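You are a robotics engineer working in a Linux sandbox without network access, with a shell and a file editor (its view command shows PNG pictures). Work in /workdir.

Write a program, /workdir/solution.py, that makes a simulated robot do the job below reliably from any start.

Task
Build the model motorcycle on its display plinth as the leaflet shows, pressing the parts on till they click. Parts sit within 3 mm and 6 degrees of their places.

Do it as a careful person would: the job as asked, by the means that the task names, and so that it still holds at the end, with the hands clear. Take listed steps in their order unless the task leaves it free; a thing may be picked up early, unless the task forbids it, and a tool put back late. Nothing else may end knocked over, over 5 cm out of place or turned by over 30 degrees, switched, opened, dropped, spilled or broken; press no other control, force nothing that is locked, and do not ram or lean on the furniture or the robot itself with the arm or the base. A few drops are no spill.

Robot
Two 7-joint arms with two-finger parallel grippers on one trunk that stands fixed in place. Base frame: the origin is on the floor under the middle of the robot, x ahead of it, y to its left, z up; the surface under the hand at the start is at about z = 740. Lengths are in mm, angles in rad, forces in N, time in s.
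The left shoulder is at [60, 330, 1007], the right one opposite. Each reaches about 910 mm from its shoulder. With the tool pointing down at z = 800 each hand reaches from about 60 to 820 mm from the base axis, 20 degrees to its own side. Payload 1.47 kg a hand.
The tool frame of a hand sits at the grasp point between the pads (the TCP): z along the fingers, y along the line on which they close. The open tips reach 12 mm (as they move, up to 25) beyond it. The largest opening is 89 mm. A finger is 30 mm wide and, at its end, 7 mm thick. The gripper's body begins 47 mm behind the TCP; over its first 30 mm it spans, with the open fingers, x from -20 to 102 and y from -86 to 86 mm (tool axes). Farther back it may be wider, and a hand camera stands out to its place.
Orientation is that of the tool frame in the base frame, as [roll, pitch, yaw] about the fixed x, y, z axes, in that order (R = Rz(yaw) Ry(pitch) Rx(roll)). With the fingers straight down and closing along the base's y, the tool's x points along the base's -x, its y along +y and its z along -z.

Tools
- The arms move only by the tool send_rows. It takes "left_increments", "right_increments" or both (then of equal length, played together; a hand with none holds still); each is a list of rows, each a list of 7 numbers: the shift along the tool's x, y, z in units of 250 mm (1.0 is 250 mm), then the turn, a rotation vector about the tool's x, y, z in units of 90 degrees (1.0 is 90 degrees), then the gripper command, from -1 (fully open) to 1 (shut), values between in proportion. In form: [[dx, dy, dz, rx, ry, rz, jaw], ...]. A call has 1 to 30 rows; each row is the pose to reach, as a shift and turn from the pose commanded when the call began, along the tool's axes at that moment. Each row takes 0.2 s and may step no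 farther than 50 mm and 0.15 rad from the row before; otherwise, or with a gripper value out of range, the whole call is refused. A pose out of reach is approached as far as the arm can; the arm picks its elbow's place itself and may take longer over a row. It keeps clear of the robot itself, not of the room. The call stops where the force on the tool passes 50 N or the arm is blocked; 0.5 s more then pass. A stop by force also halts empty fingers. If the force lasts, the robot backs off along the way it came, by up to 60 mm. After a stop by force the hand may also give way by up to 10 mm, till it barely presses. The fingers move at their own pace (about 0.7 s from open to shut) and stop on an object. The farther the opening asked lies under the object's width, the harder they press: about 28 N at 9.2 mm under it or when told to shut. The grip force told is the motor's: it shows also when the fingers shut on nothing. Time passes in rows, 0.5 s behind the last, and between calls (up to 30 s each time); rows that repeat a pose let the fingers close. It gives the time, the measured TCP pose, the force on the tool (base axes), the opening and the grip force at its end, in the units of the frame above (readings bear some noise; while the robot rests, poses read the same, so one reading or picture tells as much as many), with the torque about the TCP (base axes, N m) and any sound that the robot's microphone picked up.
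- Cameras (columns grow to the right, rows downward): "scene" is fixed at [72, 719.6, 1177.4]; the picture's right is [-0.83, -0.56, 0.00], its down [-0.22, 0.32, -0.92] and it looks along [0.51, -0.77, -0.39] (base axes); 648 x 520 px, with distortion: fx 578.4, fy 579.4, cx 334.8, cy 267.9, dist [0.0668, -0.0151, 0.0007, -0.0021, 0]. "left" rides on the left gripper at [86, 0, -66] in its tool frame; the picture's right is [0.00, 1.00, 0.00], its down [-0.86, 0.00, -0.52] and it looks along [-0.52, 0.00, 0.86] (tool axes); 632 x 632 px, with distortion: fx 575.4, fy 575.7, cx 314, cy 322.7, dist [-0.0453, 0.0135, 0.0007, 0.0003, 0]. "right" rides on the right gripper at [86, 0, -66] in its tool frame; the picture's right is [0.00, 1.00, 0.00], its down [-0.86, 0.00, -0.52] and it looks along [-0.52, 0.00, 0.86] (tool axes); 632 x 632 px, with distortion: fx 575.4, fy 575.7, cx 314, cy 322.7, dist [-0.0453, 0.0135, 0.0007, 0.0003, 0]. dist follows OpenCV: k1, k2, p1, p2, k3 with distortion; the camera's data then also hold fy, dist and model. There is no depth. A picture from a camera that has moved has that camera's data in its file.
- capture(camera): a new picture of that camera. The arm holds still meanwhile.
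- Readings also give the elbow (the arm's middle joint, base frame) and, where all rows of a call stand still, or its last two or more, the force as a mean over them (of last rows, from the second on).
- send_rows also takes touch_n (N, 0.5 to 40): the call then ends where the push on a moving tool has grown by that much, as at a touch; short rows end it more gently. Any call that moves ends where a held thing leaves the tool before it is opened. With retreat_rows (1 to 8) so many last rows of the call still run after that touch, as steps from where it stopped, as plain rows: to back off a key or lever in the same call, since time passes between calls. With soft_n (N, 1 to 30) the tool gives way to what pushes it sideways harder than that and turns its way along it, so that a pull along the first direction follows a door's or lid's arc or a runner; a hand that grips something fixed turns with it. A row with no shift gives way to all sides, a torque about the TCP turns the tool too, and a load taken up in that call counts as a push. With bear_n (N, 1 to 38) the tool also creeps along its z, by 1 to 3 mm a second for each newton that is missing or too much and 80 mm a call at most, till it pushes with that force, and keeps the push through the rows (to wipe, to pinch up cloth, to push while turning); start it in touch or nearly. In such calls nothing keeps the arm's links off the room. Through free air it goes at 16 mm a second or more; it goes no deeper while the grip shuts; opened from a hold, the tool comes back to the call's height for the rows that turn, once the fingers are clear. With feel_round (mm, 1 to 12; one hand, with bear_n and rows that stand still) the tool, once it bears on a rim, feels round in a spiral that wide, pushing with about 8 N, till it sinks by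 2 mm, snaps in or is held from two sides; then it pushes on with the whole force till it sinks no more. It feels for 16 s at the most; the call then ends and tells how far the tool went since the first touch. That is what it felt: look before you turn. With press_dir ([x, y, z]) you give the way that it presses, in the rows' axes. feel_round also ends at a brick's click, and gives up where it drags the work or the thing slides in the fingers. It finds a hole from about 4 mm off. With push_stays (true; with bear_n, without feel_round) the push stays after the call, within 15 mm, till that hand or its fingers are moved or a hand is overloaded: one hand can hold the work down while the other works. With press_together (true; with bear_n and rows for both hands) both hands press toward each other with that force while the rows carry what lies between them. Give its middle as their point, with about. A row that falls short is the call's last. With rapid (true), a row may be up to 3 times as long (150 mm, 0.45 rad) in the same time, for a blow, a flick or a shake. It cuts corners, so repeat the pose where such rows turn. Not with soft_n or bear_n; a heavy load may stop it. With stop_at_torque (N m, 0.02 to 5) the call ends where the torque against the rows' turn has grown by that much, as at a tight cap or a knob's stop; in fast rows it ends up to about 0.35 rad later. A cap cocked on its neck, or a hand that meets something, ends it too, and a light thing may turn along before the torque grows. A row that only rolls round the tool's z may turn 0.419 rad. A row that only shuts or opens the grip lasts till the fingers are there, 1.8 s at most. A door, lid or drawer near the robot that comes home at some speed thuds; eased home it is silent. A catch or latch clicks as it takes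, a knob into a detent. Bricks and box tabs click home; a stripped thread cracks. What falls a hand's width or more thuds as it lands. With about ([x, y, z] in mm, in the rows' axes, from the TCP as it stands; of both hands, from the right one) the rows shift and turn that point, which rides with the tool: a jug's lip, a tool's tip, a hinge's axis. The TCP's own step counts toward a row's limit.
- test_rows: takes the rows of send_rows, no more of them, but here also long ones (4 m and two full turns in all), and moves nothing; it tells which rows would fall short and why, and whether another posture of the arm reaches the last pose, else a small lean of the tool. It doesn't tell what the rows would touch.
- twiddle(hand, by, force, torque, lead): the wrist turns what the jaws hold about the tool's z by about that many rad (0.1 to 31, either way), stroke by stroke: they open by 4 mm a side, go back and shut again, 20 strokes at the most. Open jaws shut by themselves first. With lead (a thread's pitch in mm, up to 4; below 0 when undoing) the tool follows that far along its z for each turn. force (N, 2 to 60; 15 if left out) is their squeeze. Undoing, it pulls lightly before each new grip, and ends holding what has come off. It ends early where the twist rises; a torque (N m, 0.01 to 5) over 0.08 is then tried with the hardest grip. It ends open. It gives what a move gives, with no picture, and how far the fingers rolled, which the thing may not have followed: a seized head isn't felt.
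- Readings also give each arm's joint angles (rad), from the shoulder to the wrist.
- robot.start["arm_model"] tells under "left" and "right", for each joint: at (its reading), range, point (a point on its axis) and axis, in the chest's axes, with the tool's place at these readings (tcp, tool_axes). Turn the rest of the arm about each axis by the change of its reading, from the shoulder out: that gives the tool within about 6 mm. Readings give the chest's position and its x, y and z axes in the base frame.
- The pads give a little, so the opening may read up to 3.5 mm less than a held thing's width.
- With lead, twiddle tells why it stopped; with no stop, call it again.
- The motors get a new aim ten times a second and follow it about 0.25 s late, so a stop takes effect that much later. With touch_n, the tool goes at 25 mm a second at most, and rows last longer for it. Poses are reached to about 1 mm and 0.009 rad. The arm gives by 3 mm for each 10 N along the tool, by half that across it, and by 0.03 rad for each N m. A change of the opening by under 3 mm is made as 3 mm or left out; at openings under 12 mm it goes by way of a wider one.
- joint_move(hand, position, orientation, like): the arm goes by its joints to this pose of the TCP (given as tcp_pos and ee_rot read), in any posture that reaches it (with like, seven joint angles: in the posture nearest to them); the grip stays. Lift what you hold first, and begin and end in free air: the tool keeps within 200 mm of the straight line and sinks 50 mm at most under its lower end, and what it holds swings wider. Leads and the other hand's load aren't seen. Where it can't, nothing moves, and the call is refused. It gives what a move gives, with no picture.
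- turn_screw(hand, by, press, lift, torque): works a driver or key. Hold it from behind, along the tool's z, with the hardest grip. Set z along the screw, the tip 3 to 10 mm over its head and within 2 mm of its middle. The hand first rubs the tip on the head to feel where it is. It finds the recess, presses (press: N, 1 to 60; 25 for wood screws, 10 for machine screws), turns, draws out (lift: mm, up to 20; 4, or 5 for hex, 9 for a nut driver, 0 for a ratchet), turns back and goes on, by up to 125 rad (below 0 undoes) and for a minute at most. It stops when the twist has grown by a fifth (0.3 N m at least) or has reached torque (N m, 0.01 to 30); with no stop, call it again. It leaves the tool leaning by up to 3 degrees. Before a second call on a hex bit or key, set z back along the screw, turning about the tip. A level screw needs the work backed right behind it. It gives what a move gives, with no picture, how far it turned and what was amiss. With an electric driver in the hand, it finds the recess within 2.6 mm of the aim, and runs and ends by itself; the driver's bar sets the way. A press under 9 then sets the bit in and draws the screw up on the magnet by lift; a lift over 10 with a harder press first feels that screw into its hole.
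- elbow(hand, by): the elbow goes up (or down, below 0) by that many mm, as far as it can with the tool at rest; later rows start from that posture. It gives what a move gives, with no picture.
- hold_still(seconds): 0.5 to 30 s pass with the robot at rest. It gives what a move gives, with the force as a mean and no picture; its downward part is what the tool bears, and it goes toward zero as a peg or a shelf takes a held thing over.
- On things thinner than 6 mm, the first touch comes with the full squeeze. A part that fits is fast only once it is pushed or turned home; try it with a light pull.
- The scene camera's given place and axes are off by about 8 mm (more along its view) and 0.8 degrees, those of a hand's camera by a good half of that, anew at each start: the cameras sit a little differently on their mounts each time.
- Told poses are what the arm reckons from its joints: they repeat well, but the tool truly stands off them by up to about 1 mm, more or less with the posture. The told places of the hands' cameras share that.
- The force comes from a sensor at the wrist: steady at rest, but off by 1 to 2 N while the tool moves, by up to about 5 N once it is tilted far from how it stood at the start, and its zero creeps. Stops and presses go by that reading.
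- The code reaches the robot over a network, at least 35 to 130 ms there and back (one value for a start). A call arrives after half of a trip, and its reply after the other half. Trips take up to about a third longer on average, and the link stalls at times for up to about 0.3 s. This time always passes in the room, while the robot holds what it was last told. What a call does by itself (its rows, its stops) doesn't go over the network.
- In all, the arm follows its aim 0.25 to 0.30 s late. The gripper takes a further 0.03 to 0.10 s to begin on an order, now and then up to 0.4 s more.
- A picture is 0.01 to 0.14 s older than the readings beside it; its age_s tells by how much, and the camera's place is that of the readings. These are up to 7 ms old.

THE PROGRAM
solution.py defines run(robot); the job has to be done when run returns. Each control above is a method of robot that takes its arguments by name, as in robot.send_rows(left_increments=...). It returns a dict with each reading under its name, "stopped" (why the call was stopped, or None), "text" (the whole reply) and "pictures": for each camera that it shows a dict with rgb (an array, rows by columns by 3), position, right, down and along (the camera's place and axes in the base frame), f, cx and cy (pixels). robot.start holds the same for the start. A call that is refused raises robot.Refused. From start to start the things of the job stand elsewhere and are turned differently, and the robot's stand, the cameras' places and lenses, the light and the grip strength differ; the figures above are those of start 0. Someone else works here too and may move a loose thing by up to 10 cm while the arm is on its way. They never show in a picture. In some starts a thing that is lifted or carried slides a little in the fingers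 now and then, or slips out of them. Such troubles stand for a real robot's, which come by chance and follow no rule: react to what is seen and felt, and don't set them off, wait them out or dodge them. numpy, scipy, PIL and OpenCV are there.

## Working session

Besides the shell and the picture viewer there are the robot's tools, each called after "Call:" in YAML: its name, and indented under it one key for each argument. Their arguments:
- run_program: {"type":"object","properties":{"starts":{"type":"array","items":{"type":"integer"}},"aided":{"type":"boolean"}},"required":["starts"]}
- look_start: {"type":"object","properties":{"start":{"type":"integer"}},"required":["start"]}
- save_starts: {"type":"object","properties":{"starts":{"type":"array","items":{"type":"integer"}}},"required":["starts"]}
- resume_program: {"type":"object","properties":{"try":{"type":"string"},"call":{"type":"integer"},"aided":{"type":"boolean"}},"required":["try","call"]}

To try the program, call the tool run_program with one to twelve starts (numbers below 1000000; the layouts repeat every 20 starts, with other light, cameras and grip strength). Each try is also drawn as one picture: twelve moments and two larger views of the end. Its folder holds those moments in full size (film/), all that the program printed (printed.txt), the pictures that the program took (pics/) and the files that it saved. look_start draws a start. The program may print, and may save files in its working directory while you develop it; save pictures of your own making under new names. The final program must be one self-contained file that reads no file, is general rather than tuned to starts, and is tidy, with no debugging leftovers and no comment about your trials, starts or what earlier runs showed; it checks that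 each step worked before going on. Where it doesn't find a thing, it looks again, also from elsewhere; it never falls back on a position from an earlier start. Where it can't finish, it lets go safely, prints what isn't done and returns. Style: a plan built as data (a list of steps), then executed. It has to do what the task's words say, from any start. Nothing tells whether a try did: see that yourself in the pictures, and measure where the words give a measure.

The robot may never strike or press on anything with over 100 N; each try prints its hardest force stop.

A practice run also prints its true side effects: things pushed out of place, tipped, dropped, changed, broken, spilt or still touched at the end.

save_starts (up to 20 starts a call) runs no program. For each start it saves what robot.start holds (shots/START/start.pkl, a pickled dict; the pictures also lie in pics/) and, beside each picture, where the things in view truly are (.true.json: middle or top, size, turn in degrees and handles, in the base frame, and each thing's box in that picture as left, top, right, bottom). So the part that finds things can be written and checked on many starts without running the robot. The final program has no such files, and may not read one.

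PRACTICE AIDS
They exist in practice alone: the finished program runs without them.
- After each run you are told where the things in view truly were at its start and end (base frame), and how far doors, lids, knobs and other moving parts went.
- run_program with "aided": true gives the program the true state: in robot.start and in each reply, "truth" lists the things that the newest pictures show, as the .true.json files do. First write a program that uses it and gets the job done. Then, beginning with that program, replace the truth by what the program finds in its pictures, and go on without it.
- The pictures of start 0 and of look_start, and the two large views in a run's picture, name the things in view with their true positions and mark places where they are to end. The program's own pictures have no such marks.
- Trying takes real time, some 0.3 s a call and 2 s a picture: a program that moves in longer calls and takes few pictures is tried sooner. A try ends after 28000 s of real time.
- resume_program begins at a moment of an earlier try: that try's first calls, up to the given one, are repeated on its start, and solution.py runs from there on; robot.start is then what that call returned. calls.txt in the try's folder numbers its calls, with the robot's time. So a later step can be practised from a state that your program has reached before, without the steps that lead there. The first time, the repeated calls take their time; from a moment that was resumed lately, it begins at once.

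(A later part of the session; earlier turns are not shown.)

View /tmp/a.png

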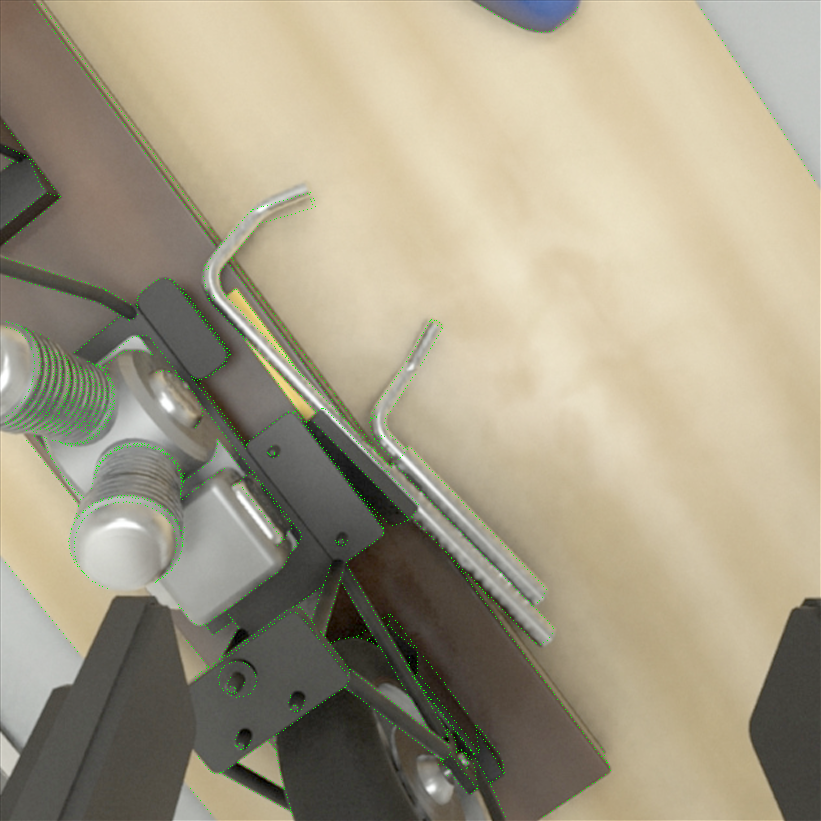

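```bash
cd /workdir; for f in runs/0{32,34,41,42,45}_start*/log.txt; do awk -v f=${f:5:12} '/#####/{s=$4" "$5} /slid\?/{if($5>=1.07&&$5<1.26&&s!~/cylinder/)print f,s,$0}' $f; done | cut -c1-140; sed -n '/def find_slide/,/def free_spots/p' src/h_job.py; grep -n "def depths" -A22 src/a_geom.py
```

```text
032_start48/ tank 0 318 385s slid? 4.26 1.07 0.56 [ 0.65 -0.28 -0.37  1.21  1.88 -1.28]
032_start62/ right pannier 595 736s slid? 6.42 1.24 0.69 [ 0.42 -0.01 -2.95 -0.02 -0.29  0.45]
034_start81/ handlebar 0 463 595s slid? 6.98 1.07 0.67 [-0.3   0.22  0.74  0.47  0.69 -0.94]
034_start84/ tank 0 314 369s slid? 5.97 1.12 0.71 [ 2.4   0.39 -1.17  0.42  0.94  0.18]
034_start90/ lamp 0 380 484s slid? 4.71 1.18 0.73 [ 0.39 -0.62  0.1   0.01 -2.44  2.83]
034_start91/ tank 0 282 338s slid? 5.59 1.19 0.69 [ 1.31  0.29 -1.68 -0.09  0.4   0.11]
034_start98/ tank 0 295 353s slid? 6.11 1.09 0.72 [ 1.37  0.21 -1.46  0.42  0.2   0.26]
041_start102 lamp 0 533 634s slid? 4.98 1.07 0.72 [ 0.32  0.31 -0.52  1.05  0.16 -0.62]
041_start107 tank 0 309 398s slid? 6.48 1.12 0.73 [ 1.65  0.38 -1.66  0.06  0.73 -0.16]
041_start107 fork 0 379 486s slid? 8.57 1.09 0.77 [-0.79  0.02  2.02  0.12  5.14  0.03]
041_start108 tank 0 334 394s slid? 4.63 1.12 0.59 [ 0.62  0.03 -1.12  0.5  -0.15 -2.04]
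041_start108 tank 0 336 397s slid? 4.65 1.09 0.6 [ 0.5  -0.17 -0.69  1.2   0.74 -1.48]
041_start108 lamp 0 424 510s slid? 4.47 1.07 0.68 [-0.44 -0.24 -0.11  0.41  1.4   0.01]
041_start119 wide wheel 71 77s slid? 5.68 1.07 0.69 [-0.96  0.02 -0.4   0.    1.71 -0.12]
041_start119 lamp 0 422 498s slid? 4.14 1.18 0.68 [ 0.25 -0.7  -0.   -2.   -0.22  1.  ]
042_start120 tank 0 487 530s slid? 6.52 1.1 0.75 [ 0.81 -0.02 -0.22  0.44 -2.38 -0.4 ]
042_start121 backbone 0 191 223s slid? 9.86 1.11 0.83 [-0.2   0.62 -0.61  3.38 -0.32  0.39]
042_start121 lamp 0 382 448s slid? 4.71 1.08 0.69 [-0.31  0.17 -0.11  1.14 -0.12  1.23]
042_start122 tank 0 343 418s slid? 6.34 1.16 0.7 [ 1.33  0.21 -1.98  0.33  0.32  0.11]
042_start122 handlebar 0 522 631s slid? 7.28 1.1 0.71 [-0.23  0.11 -0.72  0.11 -1.03 -0.14]
042_start122 handlebar 0 524 634s slid? 6.85 1.11 0.69 [-0.3  -0.   -0.88  0.13 -1.15 -0.03]
042_start127 tank 0 307 358s slid? 6.48 1.11 0.75 [ 0.98  0.58 -0.98  1.    0.55 -0.48]
042_start131 exhaust 0 204 251s slid? 8.46 1.08 0.75 [ 2.15  0.14 -2.43 -0.51  0.2  -0.95]
045_start134 tank 0 319 394s slid? 5.17 1.07 0.62 [-0.29  0.24 -0.47 -0.07 -0.31 -0.8 ]
045_start134 tank 0 322 398s slid? 5.26 1.07 0.63 [ 0.06 -0.1  -0.25  0.13 -0.53  0.02]
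045_start135 narrow wheel 304 368s slid? 5.65 1.08 0.74 [-4.17  0.01  0.29 -0.04  5.95  0.04]
045_start138 exhaust 0 169 204s slid? 8.08 1.23 0.79 [ 0.74 -0.   -2.59 -0.03  2.45 -2.46]
045_start139 tank 0 320 368s slid? 6.76 1.22 0.74 [ 1.58  0.29 -1.8  -0.11  0.31  0.05]
045_start139 left pannier 558 652s slid? 9.11 1.07 0.79 [ 0.31  0.01 -2.57 -0.12  0.02 -0.06]
045_start140 engine 0 204 232s slid? 1.47 1.25 0.54 [ 3.66 -0.04 -7.14 -1.8  24.64  2.57]
045_start140 engine 1 224 262s slid? 8.25 1.09 0.73 [-1.19  0.39  1.56 -0.43  2.26 -1.57]
045_start140 tank 0 451 536s slid? 4.53 1.07 0.6 [ 0.7   0.07 -0.91 -0.43 -0.62  0.42]
045_start140 lamp 0 576 709s slid? 5.15 1.18 0.76 [ 0.67 -0.38 -0.16 -0.97 -0.51  3.75]
    def find_slide(self, view, part, before):
        """Moves a held part to where it has slid and turned between the pads, if the picture clearly shows that it has."""
        held, evidence, step = part.pose, part.evidence, np.clip(200 / part.shape.radius, 2.5, 8)
        fingers, area = gripper(np.eye(4), part.hand.width)[:2], view.area(part.shape, inv(camera(view)) @ part.place)

        def odds():
            """The part has to touch both pads. Fins bear out any outline that lies among them, so a smaller one counts for less."""
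            share = view.area(part.shape, inv(camera(view)) @ part.place) / area if part.finned else 1
            gripped = sum(gap([finger], [(part.shape, part.pose)]) for finger in fingers) < 2.5
            return np.clip(share, 0.85, 1) ** 2 * (1 if gripped else 0.5)

        starts = [shift(0, 0, 10) @ BETWEEN_PADS @ turn(axis, a) @ inv(BETWEEN_PADS) @ before
                  for axis, most in ((Y, 80), (X, 24), (Z, 24)) for a in np.arange(-most, most + 1, step)]
        part.known = False
        found = self.scene.search([view], part.shape, starts, (18, 3, 24), 1.5, 10, part.hand.tool)
        merit = self.best_fit([view], part, [held] + found, lambda: (BETWEEN_PADS, SLID_DOUBT), odds)
        log('slid?', evidence, merit / evidence, part.score, tw(inv(BETWEEN_PADS) @ part.pose @ inv(before) @ BETWEEN_PADS))  #dev
        if merit < (1.1 if part.finned else 1.25) * evidence:
            part.pose = held

    def free_spots(self, hand):
263:    def depths(self, frame, axis):
264-        """Where lines along the frame's y, through a square grid over its z and x, enter and leave the shape."""
265-        near, far = np.full((2, len(axis), len(axis)), [[[999]], [[-999]]], np.float32)
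266-        for planes, corners in zip(self.planes, self.corners):
267-            x, _, z = apply(inv(frame), corners).T
268-            cells = np.ix_((axis >= z.min()) & (axis <= z.max()), (axis >= x.min()) & (axis <= x.max()))
269-            a, b, c, d = (planes @ frame).T
270-            b = np.where(np.abs(b) < 1e-6, 1e-6, b)
271-            y = -(a * axis[cells[1]][..., None] + c * axis[cells[0]][..., None] + d) / b
272-            enter, leave = y[..., b < 0].max(-1), y[..., b > 0].min(-1)
273-            near[cells] = np.minimum(near[cells], np.where(enter < leave, enter, 999))
274-            far[cells] = np.maximum(far[cells], np.where(enter < leave, leave, -999))
275-        return near, far
276-
277-
278-def gap(some, others, within=15):
279-    """The least distance between two lists of (shape, pose); below 0 where they overlap."""
280-    least = within
281-    for a, A in some:
282-        for b, B in others:
283-            if np.linalg.norm(apply(A, a.middle) - apply(B, b.middle)) < a.radius + b.radius + within:
284-                for body, points in ((a, apply(inv(A) @ B, b.cloud)), (b, apply(inv(B) @ A, a.cloud))):
285-                    points = points[((points > body.low - within) & (points < body.high + within)).all(1)]
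```

```bash
cd /workdir; wc -l src/*; cat src/f_plan*
```

```text
   290 src/a_geom.py
   112 src/b_models.py
    94 src/c_view.py
   223 src/d_hand.py
   240 src/e_scene.py
    91 src/f_plan.py
   228 src/g_job.py
   510 src/h_job.py
  1788 total
# ---------------------------------------------------------------- the plan

Grip = namedtuple('Grip', 'tool width opening cost')
Press = namedtuple('Press', 'point yaw steadied rock slant', defaults=[False, 0, 0])
Step = namedtuple('Step', 'name solids laid seat depth grips press twins aside', defaults=[None, (np.eye(4),), (0, 0)])
Step.__doc__ = """One part: its model, where the kit lays it on the board, its seat on the plinth, how deep its pegs go in,
how to hold it, where to press it if it has a clip, the turns that leave it the same, and how far aside it comes down."""


def grips(tips, width, across=Y, spare=14, leans=(0, 8, 15, 30), beyond=0):
    """Ways to hold an upright part from above with the fingertips at or beyond a point, closing along across."""
    x = np.cross(across, -Z)
    T = shift(tips) @ facing(np.cross(x, across), x)
    rise = 0.26 if tips[2] < 10 else 0      # mm for each degree of lean, to keep the fingers' corners off the ground
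    return [Grip(shift(0, 0, rise * lean) @ T @ turn(Y, tilt) @ turn(Z, flip) @ shift(0, 0, beyond - tip(width)),
                 width, width + spare, 6 * lean + flip / 9)
            for lean in leans if rise * lean < 5 for tilt in sorted({lean, -lean}) for flip in (0, 180)]


@lru_cache
def pinches(shape):
    """All ways to take a shape between the pads that don't let it twist out of them."""
    cell, found = 1.5, []
    axis = np.arange(-np.ceil(shape.radius / cell) - 14, np.ceil(shape.radius / cell) + 15) * cell
    centre, pad = (len(axis) // 2,) * 2, np.ones((36, 23))
    ramps = [np.float32(slope * ramp) for slope in (0.25, -0.25) for ramp in (axis[None], axis[:, None])]

    def between_pads(near, far):
        return cv2.erode(near, pad, anchor=(11, 34)), cv2.dilate(far, pad, anchor=(11, 34))

    for closing in [np.eye(4)] + [turn(Y, a) @ turn(Z, 90) for a in range(0, 180, 30)]:
        depths = shape.depths(shift(shape.middle) @ closing, axis)
        for angle in range(0, 360, 15):
            spin = cv2.getRotationMatrix2D(centre, -angle, 1)
            near, far = (cv2.warpAffine(depth, spin, depth.shape, flags=cv2.INTER_NEAREST, borderMode=cv2.BORDER_REPLICATE)
                         for depth in depths)
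            low, high = between_pads(near, far)
            rocked = [0.97 * np.diff(between_pads(near + ramp, far + ramp), axis=0)[0] - (high - low) for ramp in ramps]
            firm = cv2.dilate(far - near, np.r_[np.ones((10, 13)), np.zeros((3, 13))].astype(np.uint8), anchor=(6, 12))
            steady, broad = np.min(rocked, 0) > -0.4, np.mean(rocked, 0)
            for i, j in 3 * np.argwhere((steady & (firm > high - low - 1) & (firm > 2.5) & (firm < 70))[::3, ::3]):
                width, tips = float(firm[i, j]), np.array([axis[j], (low[i, j] + high[i, j]) / 2, axis[i]])
                tool = shift(shape.middle) @ closing @ turn(Y, angle) @ shift(tips - tip(width) * Z)
                found.append(Grip(tool, width, width + 12, np.linalg.norm(tips - 10 * Z) + 100 / width + 20 / (1 + broad[i, j])))
    return sorted(found, key=lambda grip: grip.cost)


def clear_of(shape, grip):
    """Whether the open gripper gets round a shape for this hold."""
    return all(gap(gripper(grip.tool @ shift(0, 0, -back), grip.opening), [(shape, np.eye(4))], 4) > 1.5 for back in (0, 20))


def side_by_side(first, second):
    """Whether two hands can have these holds at once, and each come and go."""
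    if first.tool[:3, 2] @ second.tool[:3, 2] > 0.2:
        return False
    return all(gap(gripper(stays.tool, stays.width), gripper(goes.tool @ shift(0, 0, -back), width), 4) > 2.5
               for stays, goes in ((first, second), (second, first))
               for back, width in ((0, goes.width), (0, goes.opening), (20, goes.opening)))


HALF_TURN = (np.eye(4), turn(Z, 180))
SPIN = tuple(turn(Z, a) for a in range(0, 360, 15))
ROLL = tuple(about((0, 0, 53.2), turn(Y, a)) @ T for T in HALF_TURN for a in range(0, 360, 15))

ROUND_GRIPS = grips((0, 0, 16), 27.6, leans=(0, 8, 15)) + grips((0, 0, 21), 27.6, leans=(30, 45, 58, 66, 75), beyond=3)
LAMP_GRIPS = grips((6, 0, 18), 28) + grips((5, 0, 27.85), 28, leans=(45, 58, 66, 75), beyond=7)

PLAN = [
    Step('wide wheel', WIDE_WHEEL, (-320, 60), shift(-136, 0, 16), 20, grips((0, 0, 78), 29), twins=ROLL),
    Step('frame', FRAME, (-111.8, -120), shift(-29.8, 0, 36), 13, grips((-38, 0, 42), 47.6), Press((21.8, 0, 4), 0)),
    Step('engine', ENGINE, (95.8, -120), shift(-7.2, 0, 40), 10, grips((12, 1, 8), 46), Press((17, 0, 42), 90)),
    Step('rear cylinder', CYLINDER, (185, -110), shift(-4.65, 0, 78.5) @ turn(Y, -22.5), 13, ROUND_GRIPS, twins=SPIN),
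    Step('front cylinder', CYLINDER, (185, -172), shift(24.35, 0, 78.5) @ turn(Y, 22.5), 13, ROUND_GRIPS, twins=SPIN),
    Step('exhaust', EXHAUST, (-91.1, -213.4), shift(-42.1, -36.4, 40), 6,
         grips((8.1, -2, 29), 5.8, (0.96, -0.248, -0.133)), Press((-16, -8, 25.7), 90), aside=(0, -7)),
    Step('backbone', BACKBONE, (338.15, -85), shift(10.85, 0, 100), 6, grips((14, 0, 25), 14, spare=10), Press((12, 0, 38), 0)),
    Step('fender', FENDER, (-324.65, -55), shift(-134.65, 0, 77), 6, grips((8, 0, 38.5), 36), Press((8, 0, 54), 90)),
    Step('saddle', SADDLE, (-378.7, -150), shift(-66, 0, 118.7), 6, grips((-8, 0, 1.5), 50), Press((9, 0, 12.3), 0, slant=0.1)),
    Step('tank', TANK, (84, -205), shift(22.5, 0, 138), 6, grips((8, 0, 1.5), 55), Press((2, 0, 27), 0)),
    Step('narrow wheel', NARROW_WHEEL, (320, 60), shift(136, 0, 16), 20, grips((0, 0, 78), 23.2), twins=ROLL, aside=(17, 0)),
    Step('fork', FORK, (350.2, -13), shift(125.2, 0, 58), 10, grips((-40, 0, 95), 46), Press((-55, 0, 113), 90, True, 0.05)),
    Step('lamp', LAMP, (269.5, -185), shift(112.5, 0, 132), 6, LAMP_GRIPS, Press((-3, 0, 41.5), 90, True, 0.05)),
    Step('handlebar', HANDLEBAR, (384.7, -180), shift(82.6, 0, 163), 6,
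         grips((0.3, 0, 9.5), 10.4, X, spare=10), Press((0, 0, 23.8), 180, True, 0.11)),
    Step('right pannier', PANNIER, (-375, -213), shift(-140, -40, 80), 6, grips((0, -5, 12), 56.8, -X), twins=HALF_TURN, aside=(0, -4)),
    Step('left pannier', PANNIER, (-280, -213), shift(-140, 40, 80), 6, grips((0, 5, 12), 56.8, X), twins=HALF_TURN, aside=(0, 4)),
    Step('pillion pad', PAD, (-280, -150), shift(-127, 0, 131), 6, grips((0, 0, 1.5), 32), twins=HALF_TURN),
]
```

```bash
cd /workdir; cat src/h_job*
```

```text
# ---------------------------------------------------------------- the job

BETWEEN_PADS = shift(0, 0, 15)
HELD_DOUBT = (0.4, 0.3, 0.3, 0.006, 0.006, 0.008)
SLID_DOUBT = (4, 0.7, 4, 0.1, 0.15, 0.1)
OFFERED_DOUBT = (2, 2, 2, 0.03, 0.03, 0.03)
PATIENCE = 3                                       # setbacks with one hold before the part is laid down
MOST_POKES = 5                                     # presses with the fingertips before a clip is given up
FIRM_PRESS, LIGHT_PRESS, STEADYING = 45, 9, 24     # N


class Job(Bench):
    """Fetches the parts, turns them upright where they have fallen, and mounts them."""

    def seat(self, step):
        return self.scene.plinth.pose @ step.seat

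    # ------------------------------------------------------------ choosing a hold

    def room(self, place, grip, part):
        """How much room the gripper has when it takes a part at this place, and on its way there."""
        T, others = place @ grip.tool, self.scene.obstacles(part)
        if min(gap(gripper(T, width), self.scene.floors) for width in grip[1:3]) < 0.5:
            return -9
        least = gap(gripper(T, grip.width), others)
        for U in (T, T @ shift(0, 0, -18), T @ shift(0, 0, -40), shift(0, 0, 40) @ T @ shift(0, 0, -40)):
            if least > -2:
                least = min(least, gap(gripper(U, grip.opening), others))
        return least

    def mounts(self, hand, step, grip, spare=10):
        """Whether a hand can mount a part that it holds like this."""
        seat = self.seat(step)
        return (slant(grip.tool) < 8 + max(27, *(slant(known.tool) for known in step.grips))
                and self.room(seat, grip, self.parts[step.name]) > 0.2 * spare - 1.5 and hand.reaches(seat @ grip.tool, spare))

    def holds(self, hand, step):
        """The holds with which a hand can mount a part: (the turn that relabels it, the hold after that, the same hold before)."""
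        for spare in (10, 3):
            fit = [grip for grip in step.grips if self.mounts(hand, step, grip, spare)]
            if fit:
                break
        costs = [grip.cost + hand.strain(self.seat(step) @ grip.tool, spare) - 30 * spare for grip in fit]
        return [(twin, grip, grip._replace(tool=twin @ grip.tool, cost=cost)) for grip, cost in zip(fit, costs) for twin in step.twins]

    def choose(self, step):
        """The hand and hold to pick a part up with: if possible, those to mount it with."""
        part, holds, options = self.parts[step.name], {hand: self.holds(hand, step) for hand in self.hands}, []
        for hand in self.hands:
            stretch = max(np.linalg.norm(point - hand.shoulder) for point in (part.middle, self.seat(step)[:3, 3]))
            options += [(same.cost + stretch + 3 * slant(part.pose @ same.tool) + apart(part.pose @ twin, np.eye(4))[1] / 9
                         + 60 * self.tried(part, hand, grip), hand, twin, grip)
                        for twin, grip, same in holds[hand] if slant(part.pose @ same.tool) < 35]
        best = np.inf,
        for cost, hand, twin, grip in sorted(options, key=lambda entry: entry[0]):
            if cost < best[0] and self.room(part.pose @ twin, grip, part) > 0.5:
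                cost += hand.strain(part.pose @ twin @ grip.tool) / 2
                best = (cost, hand, twin, grip) if cost < best[0] else best
        if best[0] == np.inf:
            return self.choose_pinch(part, holds)
        _, hand, twin, grip = best
        part.pose = part.pose @ twin
        return hand, grip

    def choose_pinch(self, part, holds):
        """The hand and hold to pick a fallen part up with: if possible, so that the other hand can take it with one of the holds."""
        part.pose = min((part.pose @ twin for twin in part.twins), key=lambda T: abs(T[2, 1]))
        hands = sorted(self.hands, key=lambda hand: np.linalg.norm(part.middle - hand.shoulder) / 4
                       + min((same.cost for _, _, same in holds[hand.other]), default=999))
        options = {}
        for grip in sorted(pinches(part.shape), key=lambda grip: grip.cost + 0.7 * slant(part.pose @ grip.tool)):
            if slant(part.pose @ grip.tool) < 42:
                options.setdefault(tuple(np.round(grip.tool[:3] / (0.1, 0.1, 0.1, 7)).flat), grip)
        fallback = []
        for grip in sorted(options.values(), key=lambda grip: sum(self.tried(part, hand, grip) for hand in hands))[:1200]:
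            if len(fallback) < 80 and self.room(part.pose, grip, part) > 2 and clear_of(part.shape, grip):
                able = [hand for hand in hands if hand.reaches(part.pose @ grip.tool)]
                if able and any(side_by_side(grip, same) for _, _, same in holds[able[0].other] or holds[able[0]]):
                    return able[0], grip
                fallback += [(hand, grip) for hand in able[:1]]
        if not fallback:
            part.known = False
            raise Trouble(f'there is no way to take the {part.name}')
        return fallback[0]

    def tried(self, part, hand, grip):
        """How often the hand has picked the part up about like this."""
        return sum(side == hand.side and near(T, grip.tool, 12, 25) for side, T in part.picks)

    # ------------------------------------------------------------ picking up

    def fetch(self, step):
        part = self.parts[step.name]
        hand, grip = self.choose(step)
        self.park(hand.other)
        hand.set_jaw(grip.opening)
        self.travel(hand, part.pose @ grip.tool @ shift(0, 0, -60))
        before = part.pose
        view = self.look(hand, {part: loose(part, LAID_DOUBT if part.pose[2, 2] > 0.99999 else SEATED_DOUBT)})
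        log('laid', hand.side, 'cost', grip.cost, tw(inv(before) @ part.pose), part.score); shot(self, view, step.name + ' laid', [part])  #dev
        if part.score < MAYBE or not near(before @ shift(part.shape.middle), part.pose @ shift(part.shape.middle), 4, 6):
            part.pose, part.known = before, False
            raise Trouble(f'the {part.name} is not where it seemed to be')
        self.notice_missing(self.exposed())
        part.picks.append((hand.side, grip.tool))
        self.grasp(hand, part, grip)
        hand.go(shift(0, 0, 25) @ hand.tool, 9)
        self.look_at_load(hand, {})

    def grasp(self, hand, part, grip):
        T = part.place @ grip.tool
        self.approach(hand, T, np.clip(tip(grip.width) + 6 - apply(inv(grip.tool), part.shape.vertices)[:, 2].min(), 15, 30))
        hand.spread(0)
        log('grasped', hand.width, grip.width, hand.read('finger_force'), tw(inv(T) @ hand.tool))  #dev
        if not max(grip.width - 4, 1.2) < hand.width < grip.width + 3:
            hand.spread(grip.opening)
            raise Trouble(f'the fingers missed the {part.name}')
        hand.take(part)

    def look_at_load(self, hand, free, thorough=False):
        """Finds out how the held part sits in the fingers."""
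        part = hand.load
        before = part.pose
        view = self.look(hand, {part: (BETWEEN_PADS, HELD_DOUBT), **free})
        if part.score < SURE or thorough or part.finned or not near(before, part.pose, 1.5, 1.5):
            self.find_slide(view, part, before)
            self.look(hand, {part: (BETWEEN_PADS, np.divide(HELD_DOUBT, 5)), **free}, view)
        log('inhand', tw(part.pose @ inv(before)), part.score, 'plinth', tw(self.scene.plinth.pose)[[0, 1, 5]], self.scene.plinth.score); shot(self, view, part.name)  #dev
        if part.score < MAYBE:
            part.pose, hand.setbacks = before, PATIENCE
            raise Trouble(f'it is not clear how the {part.name} sits in the fingers')

    def find_slide(self, view, part, before):
        """Moves a held part to where it has slid and turned between the pads, if the picture clearly shows that it has."""
        held, evidence, step = part.pose, part.evidence, np.clip(200 / part.shape.radius, 2.5, 8)
        fingers, area = gripper(np.eye(4), part.hand.width)[:2], view.area(part.shape, inv(camera(view)) @ part.place)

        def odds():
            """The part has to touch both pads. Fins bear out any outline that lies among them, so a smaller one counts for less."""
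            share = view.area(part.shape, inv(camera(view)) @ part.place) / area if part.finned else 1
            gripped = sum(gap([finger], [(part.shape, part.pose)]) for finger in fingers) < 2.5
            return np.clip(share, 0.85, 1) ** 2 * (1 if gripped else 0.5)

        starts = [shift(0, 0, 10) @ BETWEEN_PADS @ turn(axis, a) @ inv(BETWEEN_PADS) @ before
                  for axis, most in ((Y, 80), (X, 24), (Z, 24)) for a in np.arange(-most, most + 1, step)]
        part.known = False
        found = self.scene.search([view], part.shape, starts, (18, 3, 24), 1.5, 10, part.hand.tool)
        merit = self.best_fit([view], part, [held] + found, lambda: (BETWEEN_PADS, SLID_DOUBT), odds)
        log('slid?', evidence, merit / evidence, part.score, tw(inv(BETWEEN_PADS) @ part.pose @ inv(before) @ BETWEEN_PADS))  #dev
        if merit < (1.1 if part.finned else 1.25) * evidence:
            part.pose = held

    def free_spots(self, hand):
        """Poses of the tool, the best first, in which what it holds rests on the board, as nearly upright as it can."""
        part, bodies, spots = hand.load, hand.bodies(np.eye(4)), []

        def lowest(T, some):
            return min(apply(T @ U, shape.vertices)[:, 2].min() for shape, U in some)

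        rests = [R @ inv(pose(part.pose[:3, :3])) for R in sorted(part.shape.rests([np.eye(4)]), key=lambda R: -R[2, 2])]
        tilt = next((T for T in rests if slant(T) < 42 and lowest(T, bodies) > lowest(T, bodies[-1:]) - 2), DOWN)
        for T in sorted((turn(Z, yaw) @ tilt for yaw in range(0, 360, 45)), key=lambda T: apart(T, hand.tool)[1])[:5]:
            middle, low = apply(T @ part.pose, part.shape.middle), lowest(T, bodies)
            spots += [shift(x - middle[0], y - middle[1], -low) @ T for x in range(-360, 361, 24) for y in range(-170, 51, 22)]
        costs = sum(weight * self.scene.lifts(bodies, spots, margin).clip(0, 8) for weight, margin in ((400, 8), (60, 20), (25, 40)))
        return [spots[k] for k in np.argsort(costs + [sum(apart(T, hand.tool)) for T in spots])]

    def put_down(self, hand):
        """Puts what the hand holds back where the kit had it, or else on a free spot."""
        part, around = hand.load, self.scene.obstacles() + self.scene.floors
        homes = sorted((part.home @ twin @ inv(part.pose) for twin in part.twins), key=slant)
        spots = [T for T in homes if slant(T) < 42 and gap(hand.bodies(T), around) > -2] + self.free_spots(hand)
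        goal = next(filter(hand.reaches, spots), spots[0])
        log('put down', part.name, tw(goal), slant(goal))  #dev
        self.park(hand.other)
        self.travel(hand, goal)
        hand.go(shift(0, 0, -15) @ goal, 5, touch_n=3)
        self.release(hand).known = False

    def release(self, hand, spare=12):
        part = hand.let_go()
        hand.spread(hand.width + spare)
        self.withdraw(hand)
        return part

    # ------------------------------------------------------------ from hand to hand

    def hold_of(self, hand):
        return Grip(inv(hand.load.pose), hand.width, hand.width + 9, 0)

    def next_holds(self, step, giver):
        """Holds for the other hand: first those to mount the part with, then those that let the giver take it back to that end."""
        part, taker, held = giver.load, giver.other, self.hold_of(giver)
        final = {hand: self.holds(hand, step) for hand in self.hands}
        for twin, grip, same in sorted(final[taker], key=lambda hold: hold[2].cost + 20 * hold[2].tool[:3, 2] @ held.tool[:3, 2]):
            if side_by_side(held, same):
                yield twin, grip
        for grip in pinches(part.shape)[::3]:
            if side_by_side(held, grip) and clear_of(part.shape, grip) and any(side_by_side(grip, same) for _, _, same in final[giver]):
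                yield np.eye(4), grip

    def meeting(self, giver, grip):
        """A place for the giver's part at which the other hand can take it with this hold, or None."""
        part, holds = giver.load, {giver: self.hold_of(giver), giver.other: grip}
        left, right = (holds[hand].tool for hand in self.hands)
        frame = shift((left + right)[:3, 3] / 2) @ facing((left - right)[:3, 2], (left + right)[:3, 2])
        bodies = [(part.shape, np.eye(4))] + [body for hold in holds.values() for back in (0, 100)
                                              for body in gripper(hold.tool @ shift(0, 0, -back), hold.opening)]
        ahead = apply(giver.site, self.scene.board.middle)[0].clip(420, 520)
        for forward, sideways in ((20, 0), (50, 0), (-10, 0), (20, 25), (20, -25), (90, 0), (180, 0), (270, 0)):
            place = (inv(giver.site) @ shift(ahead, 0, BOARD_TOP + 150) @ turn(X, sideways) @ turn(Y, -forward)
                     @ facing(-Y, -Z) @ inv(frame))
            place = shift(0, 0, max(0, 35 + self.scene.lifts(bodies, [place])[0])) @ place
            if all(slant(place @ hold.tool) < 100 and hand.reaches(place @ hold.tool) for hand, hold in holds.items()):
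                return place
        return None

    def hand_over(self, step, giver):
        part, taker = giver.load, giver.other
        self.look_at_load(giver, {})
        plans = ((twin, grip, self.meeting(giver, grip._replace(tool=twin @ grip.tool))) for twin, grip in self.next_holds(step, giver))
        twin, grip, place = next((plan for plan in plans if plan[2] is not None), (None,) * 3)
        if place is None:
            giver.setbacks = PATIENCE
            raise Trouble(f'the other hand cannot take the {part.name}')
        part.pose, place = part.pose @ twin, place @ twin
        log('handover', giver.side, 'cost', grip.cost, grip.width, tw(place @ grip.tool), tw(place @ inv(part.pose)))  #dev
        taker.set_jaw(grip.opening + 10)
        self.park(taker)
        self.travel(giver, place @ inv(part.pose))
        self.travel(taker, shift(taker.site[1, :3] * taker.sign * 60) @ part.place @ grip.tool @ shift(0, 0, -170))
        for back in (110, 55):
            taker.go(part.place @ grip.tool @ shift(0, 0, -back), 25)
            before = part.pose
            view = self.look(taker, {part: loose(part, OFFERED_DOUBT)})
            if part.score < SURE:
                self.find_slide(view, part, before)
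                self.look(taker, {part: loose(part, OFFERED_DOUBT)}, view)
            log('offered', tw(inv(before) @ part.pose), part.score); shot(self, view, part.name + ' offered')  #dev
        if part.score < LIKELY or gap(gripper(part.place @ grip.tool, grip.opening), gripper(giver.tool, giver.width)) < 0:
            raise Trouble(f'the {part.name} is not offered as it should be')
        taker.set_jaw(grip.opening)
        self.grasp(taker, part, grip)
        self.release(giver, 9)
        giver.go(shift(giver.site[1, :3] * giver.sign * 60) @ giver.tool @ shift(0, 0, -120))
        self.park(giver)

    # ------------------------------------------------------------ mounting

    def press(self, hand, down, zero, limit, rock=0):
        """Brings the push along down to the limit in steps, without pushing sideways. It ends early at the sound of a clip.

        At each step it sways along the model by rock (mm for each newton), which rights a narrow part that leans on its pegs."""
        heard, start = len(self.link.sounds), hand.tool[:3, 3]
        outward = unit(np.cross(down, np.cross(start - hand.shoulder, down)))
        for _ in range(14):
            force = hand.force - zero
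            push, sunk = -force @ down, (hand.tool[:3, 3] - start) @ down
            log('   push', limit, force, sunk, (hand.tool[:3, 3] - start)[:2], hand.flex)  #dev
            if push > limit - 2 or len(self.link.sounds) > heard or sunk > (6 if limit > LIGHT_PRESS else 16):
                break
            move = min(limit - push, 8 if push < 15 else 6) * (0.55 * down - 0.11 * outward) + 0.2 * (force + push * down)
            sway = (1, 1, -1, -1, 0) if rock and push > 8 else (0, 0)
            hand.push([shift(move * (1 if k else 0.6) + side * rock * push * X) @ hand.tool for k, side in enumerate(sway)])

    def over_seat(self, hand, step, height, aside=(0, 0)):
        return self.seat(step) @ shift(*aside, height) @ inv(hand.load.pose)

    def align(self, hand, step, missed):
        """Brings the held part down past the others, to just over its pegs."""
        plinth, clear = self.scene.plinth, step.depth + (10 if step.depth < 10 else 4)
        self.travel(hand, self.over_seat(hand, step, 35, step.aside))
        for k in range(5):
            self.look_at_load(hand, {plinth: loose(plinth, PLINTH_DOUBT)}, missed)
            self.check_plinth()
            goal = self.over_seat(hand, step, clear, step.aside)
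            log('at', tw(inv(self.seat(step)) @ hand.load.place))  #dev
            if k and near(hand.tool, goal, 2.5, 2.5):
                break
            if not self.mounts(hand, step, self.hold_of(hand), 0):
                raise Trouble(f'the {step.name} has slid too far in the fingers')
            off = to_twist(inv(goal @ hand.load.pose) @ hand.load.place)
            if np.linalg.norm(off[:2]) > 12 or np.linalg.norm(off[3:]) > 0.07:
                self.travel(hand, self.over_seat(hand, step, 35, step.aside))
            if hand.go(goal, 12):
                raise Trouble(f'the {step.name} met something on its way down')
        above = self.over_seat(hand, step, clear)
        hand.send(line(hand.tool, above, 6) + line(above, self.over_seat(hand, step, step.depth + 2), 8))

    def insert(self, hand, step, missed):
        """Lowers the part onto its pegs and presses it as far as the grip allows."""
        part, down = hand.load, -self.seat(step)[:3, 2]
        zero, heard = hand.force, len(self.link.sounds)

        def offset():
            log('height', tw(inv(self.seat(step)) @ part.place), hand.force - zero)  #dev
            return (inv(self.seat(step)) @ part.place)[:3, 3]

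        offset()  #dev
        hand.send(line(hand.tool, self.over_seat(hand, step, 0), 4) + [shift(3 * down) @ self.over_seat(hand, step, 0)], touch_n=4)
        if offset()[2] > 1.5 or not step.press:
            self.press(hand, down, zero, LIGHT_PRESS)
        for limit in (LIGHT_PRESS + 3, LIGHT_PRESS + 6):
            if 2.8 < offset()[2] < min(step.depth - 1, 12):
                self.press(hand, down, zero, limit)
        if missed and offset()[2] > 3.8:
            hand.ease_off()
            hand.send([hand.tool] * 3, bear_n=10, feel_round=2.5, press_dir=(down @ hand.tool[:3, :3]).tolist())
        if (np.abs(offset()[:2]).max() > 3.2 or offset()[2] > 3.8) and len(self.link.sounds) == heard:
            hand.ease_off()
            lifted = shift(down * (offset()[2] - 26)) @ hand.tool
            hand.send(line(hand.tool, lifted, 8) + line(lifted, self.over_seat(hand, step, 28, step.aside), 8))
            part.misses += 1
            raise Trouble(f'the {step.name} missed its pegs')
        if step.press and not step.press.steadied and len(self.link.sounds) == heard:
            self.press(hand, down, zero, float(hand.read('finger_force')))
        hand.ease_off()
        log('   eased', hand.force - zero, hand.flex)  #dev
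        self.release(hand, step.grips[0].opening - step.grips[0].width)
        part.pose, part.base, part.pokes = step.seat, self.scene.plinth, 0
        part.fast = bool(step.press) and 'snap' in self.link.sounds[heard:]

    def check_plinth(self):
        """Checks that the last picture showed the plinth, and what is on it, in place."""
        plinth = self.scene.plinth
        things = [thing for thing in self.scene.things if plinth in (thing, thing.base)]
        if sum(thing.score * thing.seen for thing in things) < MAYBE * sum(thing.seen for thing in things):
            plinth.known = False
            raise Trouble('the plinth is no longer where it was')
        self.notice_missing([part for part in self.exposed() if part.base])

    def inspect(self, hand, step):
        """Makes sure by sight that a part sits in its place."""
        part, plinth = self.parts[step.name], self.scene.plinth
        view = self.look(hand, {part: loose(part, SEATED_DOUBT), plinth: loose(plinth, PLINTH_DOUBT)})
        log('after', tw(inv(step.seat) @ part.pose), part.score, 'plinth', tw(plinth.pose)[[0, 1, 5]]); shot(self, view, step.name + ' after', [part])  #dev
        if not part.fast and (part.score < LIKELY or not self.sits(step)):
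            part.pose, part.base, part.known = part.place, None, False
            raise Trouble(f'the {step.name} does not sit in its place')
        part.pose = step.seat

    def sits(self, step):
        """Whether a part was last seen on its pegs; till it is pressed home, one with a clip may stand a little high and askew."""
        part = self.parts[step.name]
        middle = shift(part.shape.middle)
        leeway = (4.5, 9) if step.press and part.pokes < 2 else (2.8, 9 if len(step.twins) > 2 else 6)
        return any(near(self.seat(step) @ middle, part.place @ twin @ middle, *leeway) for twin in step.twins)

    def touch(self, hand, step):
        """Sets the shut fingertips on the spot where a part is pressed; returns the force reading in free air."""
        spot = self.seat(step) @ shift(step.press.point)
        back = unit(np.cross(Z, hand.shoulder - spot[:3, 3]))
        poses = [about(spot[:3, 3], turn(back, lean)) @ spot @ turn(Z, step.press.yaw + flip) @ DOWN @ shift(0, 0, -tip(0))
                 for lean, flip in product((0, 12, 24), (0, 180))]
        for T in sorted(poses, key=lambda T: 20 * slant(T) + hand.strain(T)):
            if (gap(gripper(T @ shift(0, 0, -6), 0), self.scene.obstacles()) > 1 and hand.reaches(T)
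                    and gap(gripper(T, 0), hand.other.bodies(hand.other.tool)) > 10):
                hand.spread(0)
                self.travel(hand, T @ shift(0, 0, -30))
                self.approach(hand, T @ shift(0, 0, -5), 15)
                zero = hand.force
                if not hand.go(T @ shift(0, 0, 5), 3, touch_n=4):
                    raise Trouble(f'the fingertips did not find the {step.name}')
                log('touch', tw(inv(T) @ hand.tool))  #dev
                return zero
        raise Trouble(f'the {step.name} cannot be reached to press it')

    def steady(self, hand):
        """Holds the saddle down, so that a push far out at the front doesn't lever the frame off the plinth."""
        self.touch(hand, next(step for step in PLAN if step.name == 'saddle')._replace(press=Press((-10, 0, 12.3), 90)))
        way = -Z - 0.2 * unit((hand.tool[:3, 3] - hand.shoulder) * [1, 1, 0])
        hand.send([hand.tool] * 6, bear_n=STEADYING, push_stays=True, press_dir=(way @ hand.tool[:3, :3]).tolist())
        log('steady', hand.force)  #dev

    def poke(self, step):
        """Presses a part with the fingertips, as hard as a clip may need and at a new slant each time. With no click, it looks."""
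        part, spot = self.parts[step.name], apply(self.seat(step), step.press.point)
        hand = self.right if step.press.steadied else min(self.hands, key=lambda hand: np.linalg.norm(spot - hand.shoulder))
        self.park(hand.other)
        heard, zero = len(self.link.sounds), self.touch(hand, step)
        if step.press.steadied:
            self.steady(hand.other)
        self.press(hand, unit((step.press.slant + (0, 0.1, -0.1)[part.pokes % 3]) * X - Z), zero, FIRM_PRESS, step.press.rock)
        before = hand.tool  #dev
        hand.ease_off()
        log('   eased', hand.force - zero, hand.flex, (hand.tool - before)[:3, 3])  #dev
        self.withdraw(hand, 70)
        if step.press.steadied:
            self.withdraw(hand.other, 70)
        part.pokes += 1
        part.fast = part.fast or 'snap' in self.link.sounds[heard:]
        if not part.fast:
            hand.spread(OPEN)
            self.inspect(hand, step)

    def open_clips(self):
        """How many clips were heard to spring open and not to take again."""
        return sum(part.fast for part in self.parts.values()) - self.link.sounds.count('snap') + self.link.sounds.count('pop')

    def mend_clips(self):
        """Presses the parts again, from the top down, till the clips that sprang open have taken."""
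        for step in reversed(PLAN):
            for _ in range(MOST_POKES):
                heard = len(self.link.sounds)
                if self.parts[step.name].fast and self.open_clips() > 0:
                    with suppress(Trouble):
                        self.poke(step)
                if 'pop' not in self.link.sounds[heard:]:
                    break

    # ------------------------------------------------------------ step by step

    def to_do(self):
        return [step for step, part in zip(PLAN, self.parts.values())
                if not part.base or step.press and not part.fast and part.pokes < MOST_POKES]

    def carry_out(self, step):
        part = self.parts[step.name]
        for hand in self.hands:
            if hand.load and (hand.load is not part or hand.setbacks >= PATIENCE):
                self.put_down(hand)
                return
        if not part.base:
            if not part.hand:
                self.fetch(step)
            for _ in range(3):
                if not self.mounts(part.hand, step, self.hold_of(part.hand), 0):
                    self.hand_over(step, part.hand)
            hand = part.hand
            self.park(hand.other)
            self.align(hand, step, part.misses > 0)
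            self.insert(hand, step, part.misses > 0)
            self.inspect(hand, step)
        if step.press and not part.fast:
            self.poke(step)

    def review(self):
        """Looks at the finished model from the side, to see that the parts without a clip have stayed on their pegs."""
        hand, plinth = self.left, self.scene.plinth
        self.park(hand.other)
        hand.set_jaw(OPEN)
        self.face(hand, apply(plinth.pose, (-60, 0, 95)), 90, -10)
        view = self.look(hand, {plinth: loose(plinth, PLINTH_DOUBT)})
        log('review', {p.name: (round(float(p.score), 2), int(p.seen)) for p in self.parts.values() if not p.fast}); shot(self, view, 'review')  #dev
        self.notice_missing([part for step, part in zip(PLAN, self.parts.values()) if not step.press and step.twins is not ROLL])

    def find_missing(self):
        """Finds what isn't known; a part that turns out to be on its pegs counts as put there."""
        for thing in sorted(self.scene.things, key=lambda thing: -thing.shape.radius):
            if not thing.known:
                self.locate(thing)
        for step, part in zip(PLAN, self.parts.values()):
            if not part.hand and not part.base and self.sits(step):
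                part.pose, part.base = step.seat, self.scene.plinth

    def recover(self):
        """Gets the hands into free air after something has gone wrong."""
        for hand in sorted(self.hands, key=lambda hand: bool(hand.load)):
            hand.setbacks += 1
            if gap(hand.bodies(hand.tool), self.scene.obstacles() + self.scene.floors + hand.other.bodies(hand.other.tool)) < 10:
                with suppress(Trouble):
                    self.withdraw(hand)

    def build(self):
        setbacks = Counter()
        while self.to_do():
            heard = len(self.link.sounds)
            try:
                self.find_missing()
                for step in self.to_do()[:1]:
                    log('#####', step.name, setbacks[step.name])  #dev
                    self.carry_out(step)
                    save(self, step.name)  #dev
                if not self.to_do():
                    self.review()
            except Trouble as trouble:
                log('TROUBLE', trouble)  #dev
                self.recover()
                setbacks.update(step.name for step in self.to_do()[:1])
                if max(setbacks.values(), default=0) > 9:
                    raise Stuck(trouble) from trouble
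            if 'pop' in self.link.sounds[heard:] or not self.to_do():
                self.mend_clips()

    def finish(self):
        """Lets go of everything and takes the hands away."""
        for hand in sorted(self.hands, key=lambda hand: bool(hand.load)):
            with suppress(Trouble):
                if hand.load:
                    self.put_down(hand)
                self.park(hand)

    def shortfalls(self):
        return ([f'the {step.name} is not on' if not part.base else f'the {step.name} was not heard to click'
                 for step, part in zip(PLAN, self.parts.values()) if not part.base or step.press and not part.fast]
                + ['a clip sprang open and was not heard to take again'] * self.open_clips())


def run(robot):
    robot = Spy(robot)  #dev
    job, reasons = Job(robot), []
    try:
        job.survey()
        job.build()
    except (Trouble, Stuck) as trouble:
        reasons.append(str(trouble))
    job.finish()
    reasons += job.shortfalls()
    log('END', job.link.sounds, job.open_clips(), reasons)  #dev
    print('Not done: ' + '; '.join(reasons) if reasons else 'The motorcycle is built.')
```

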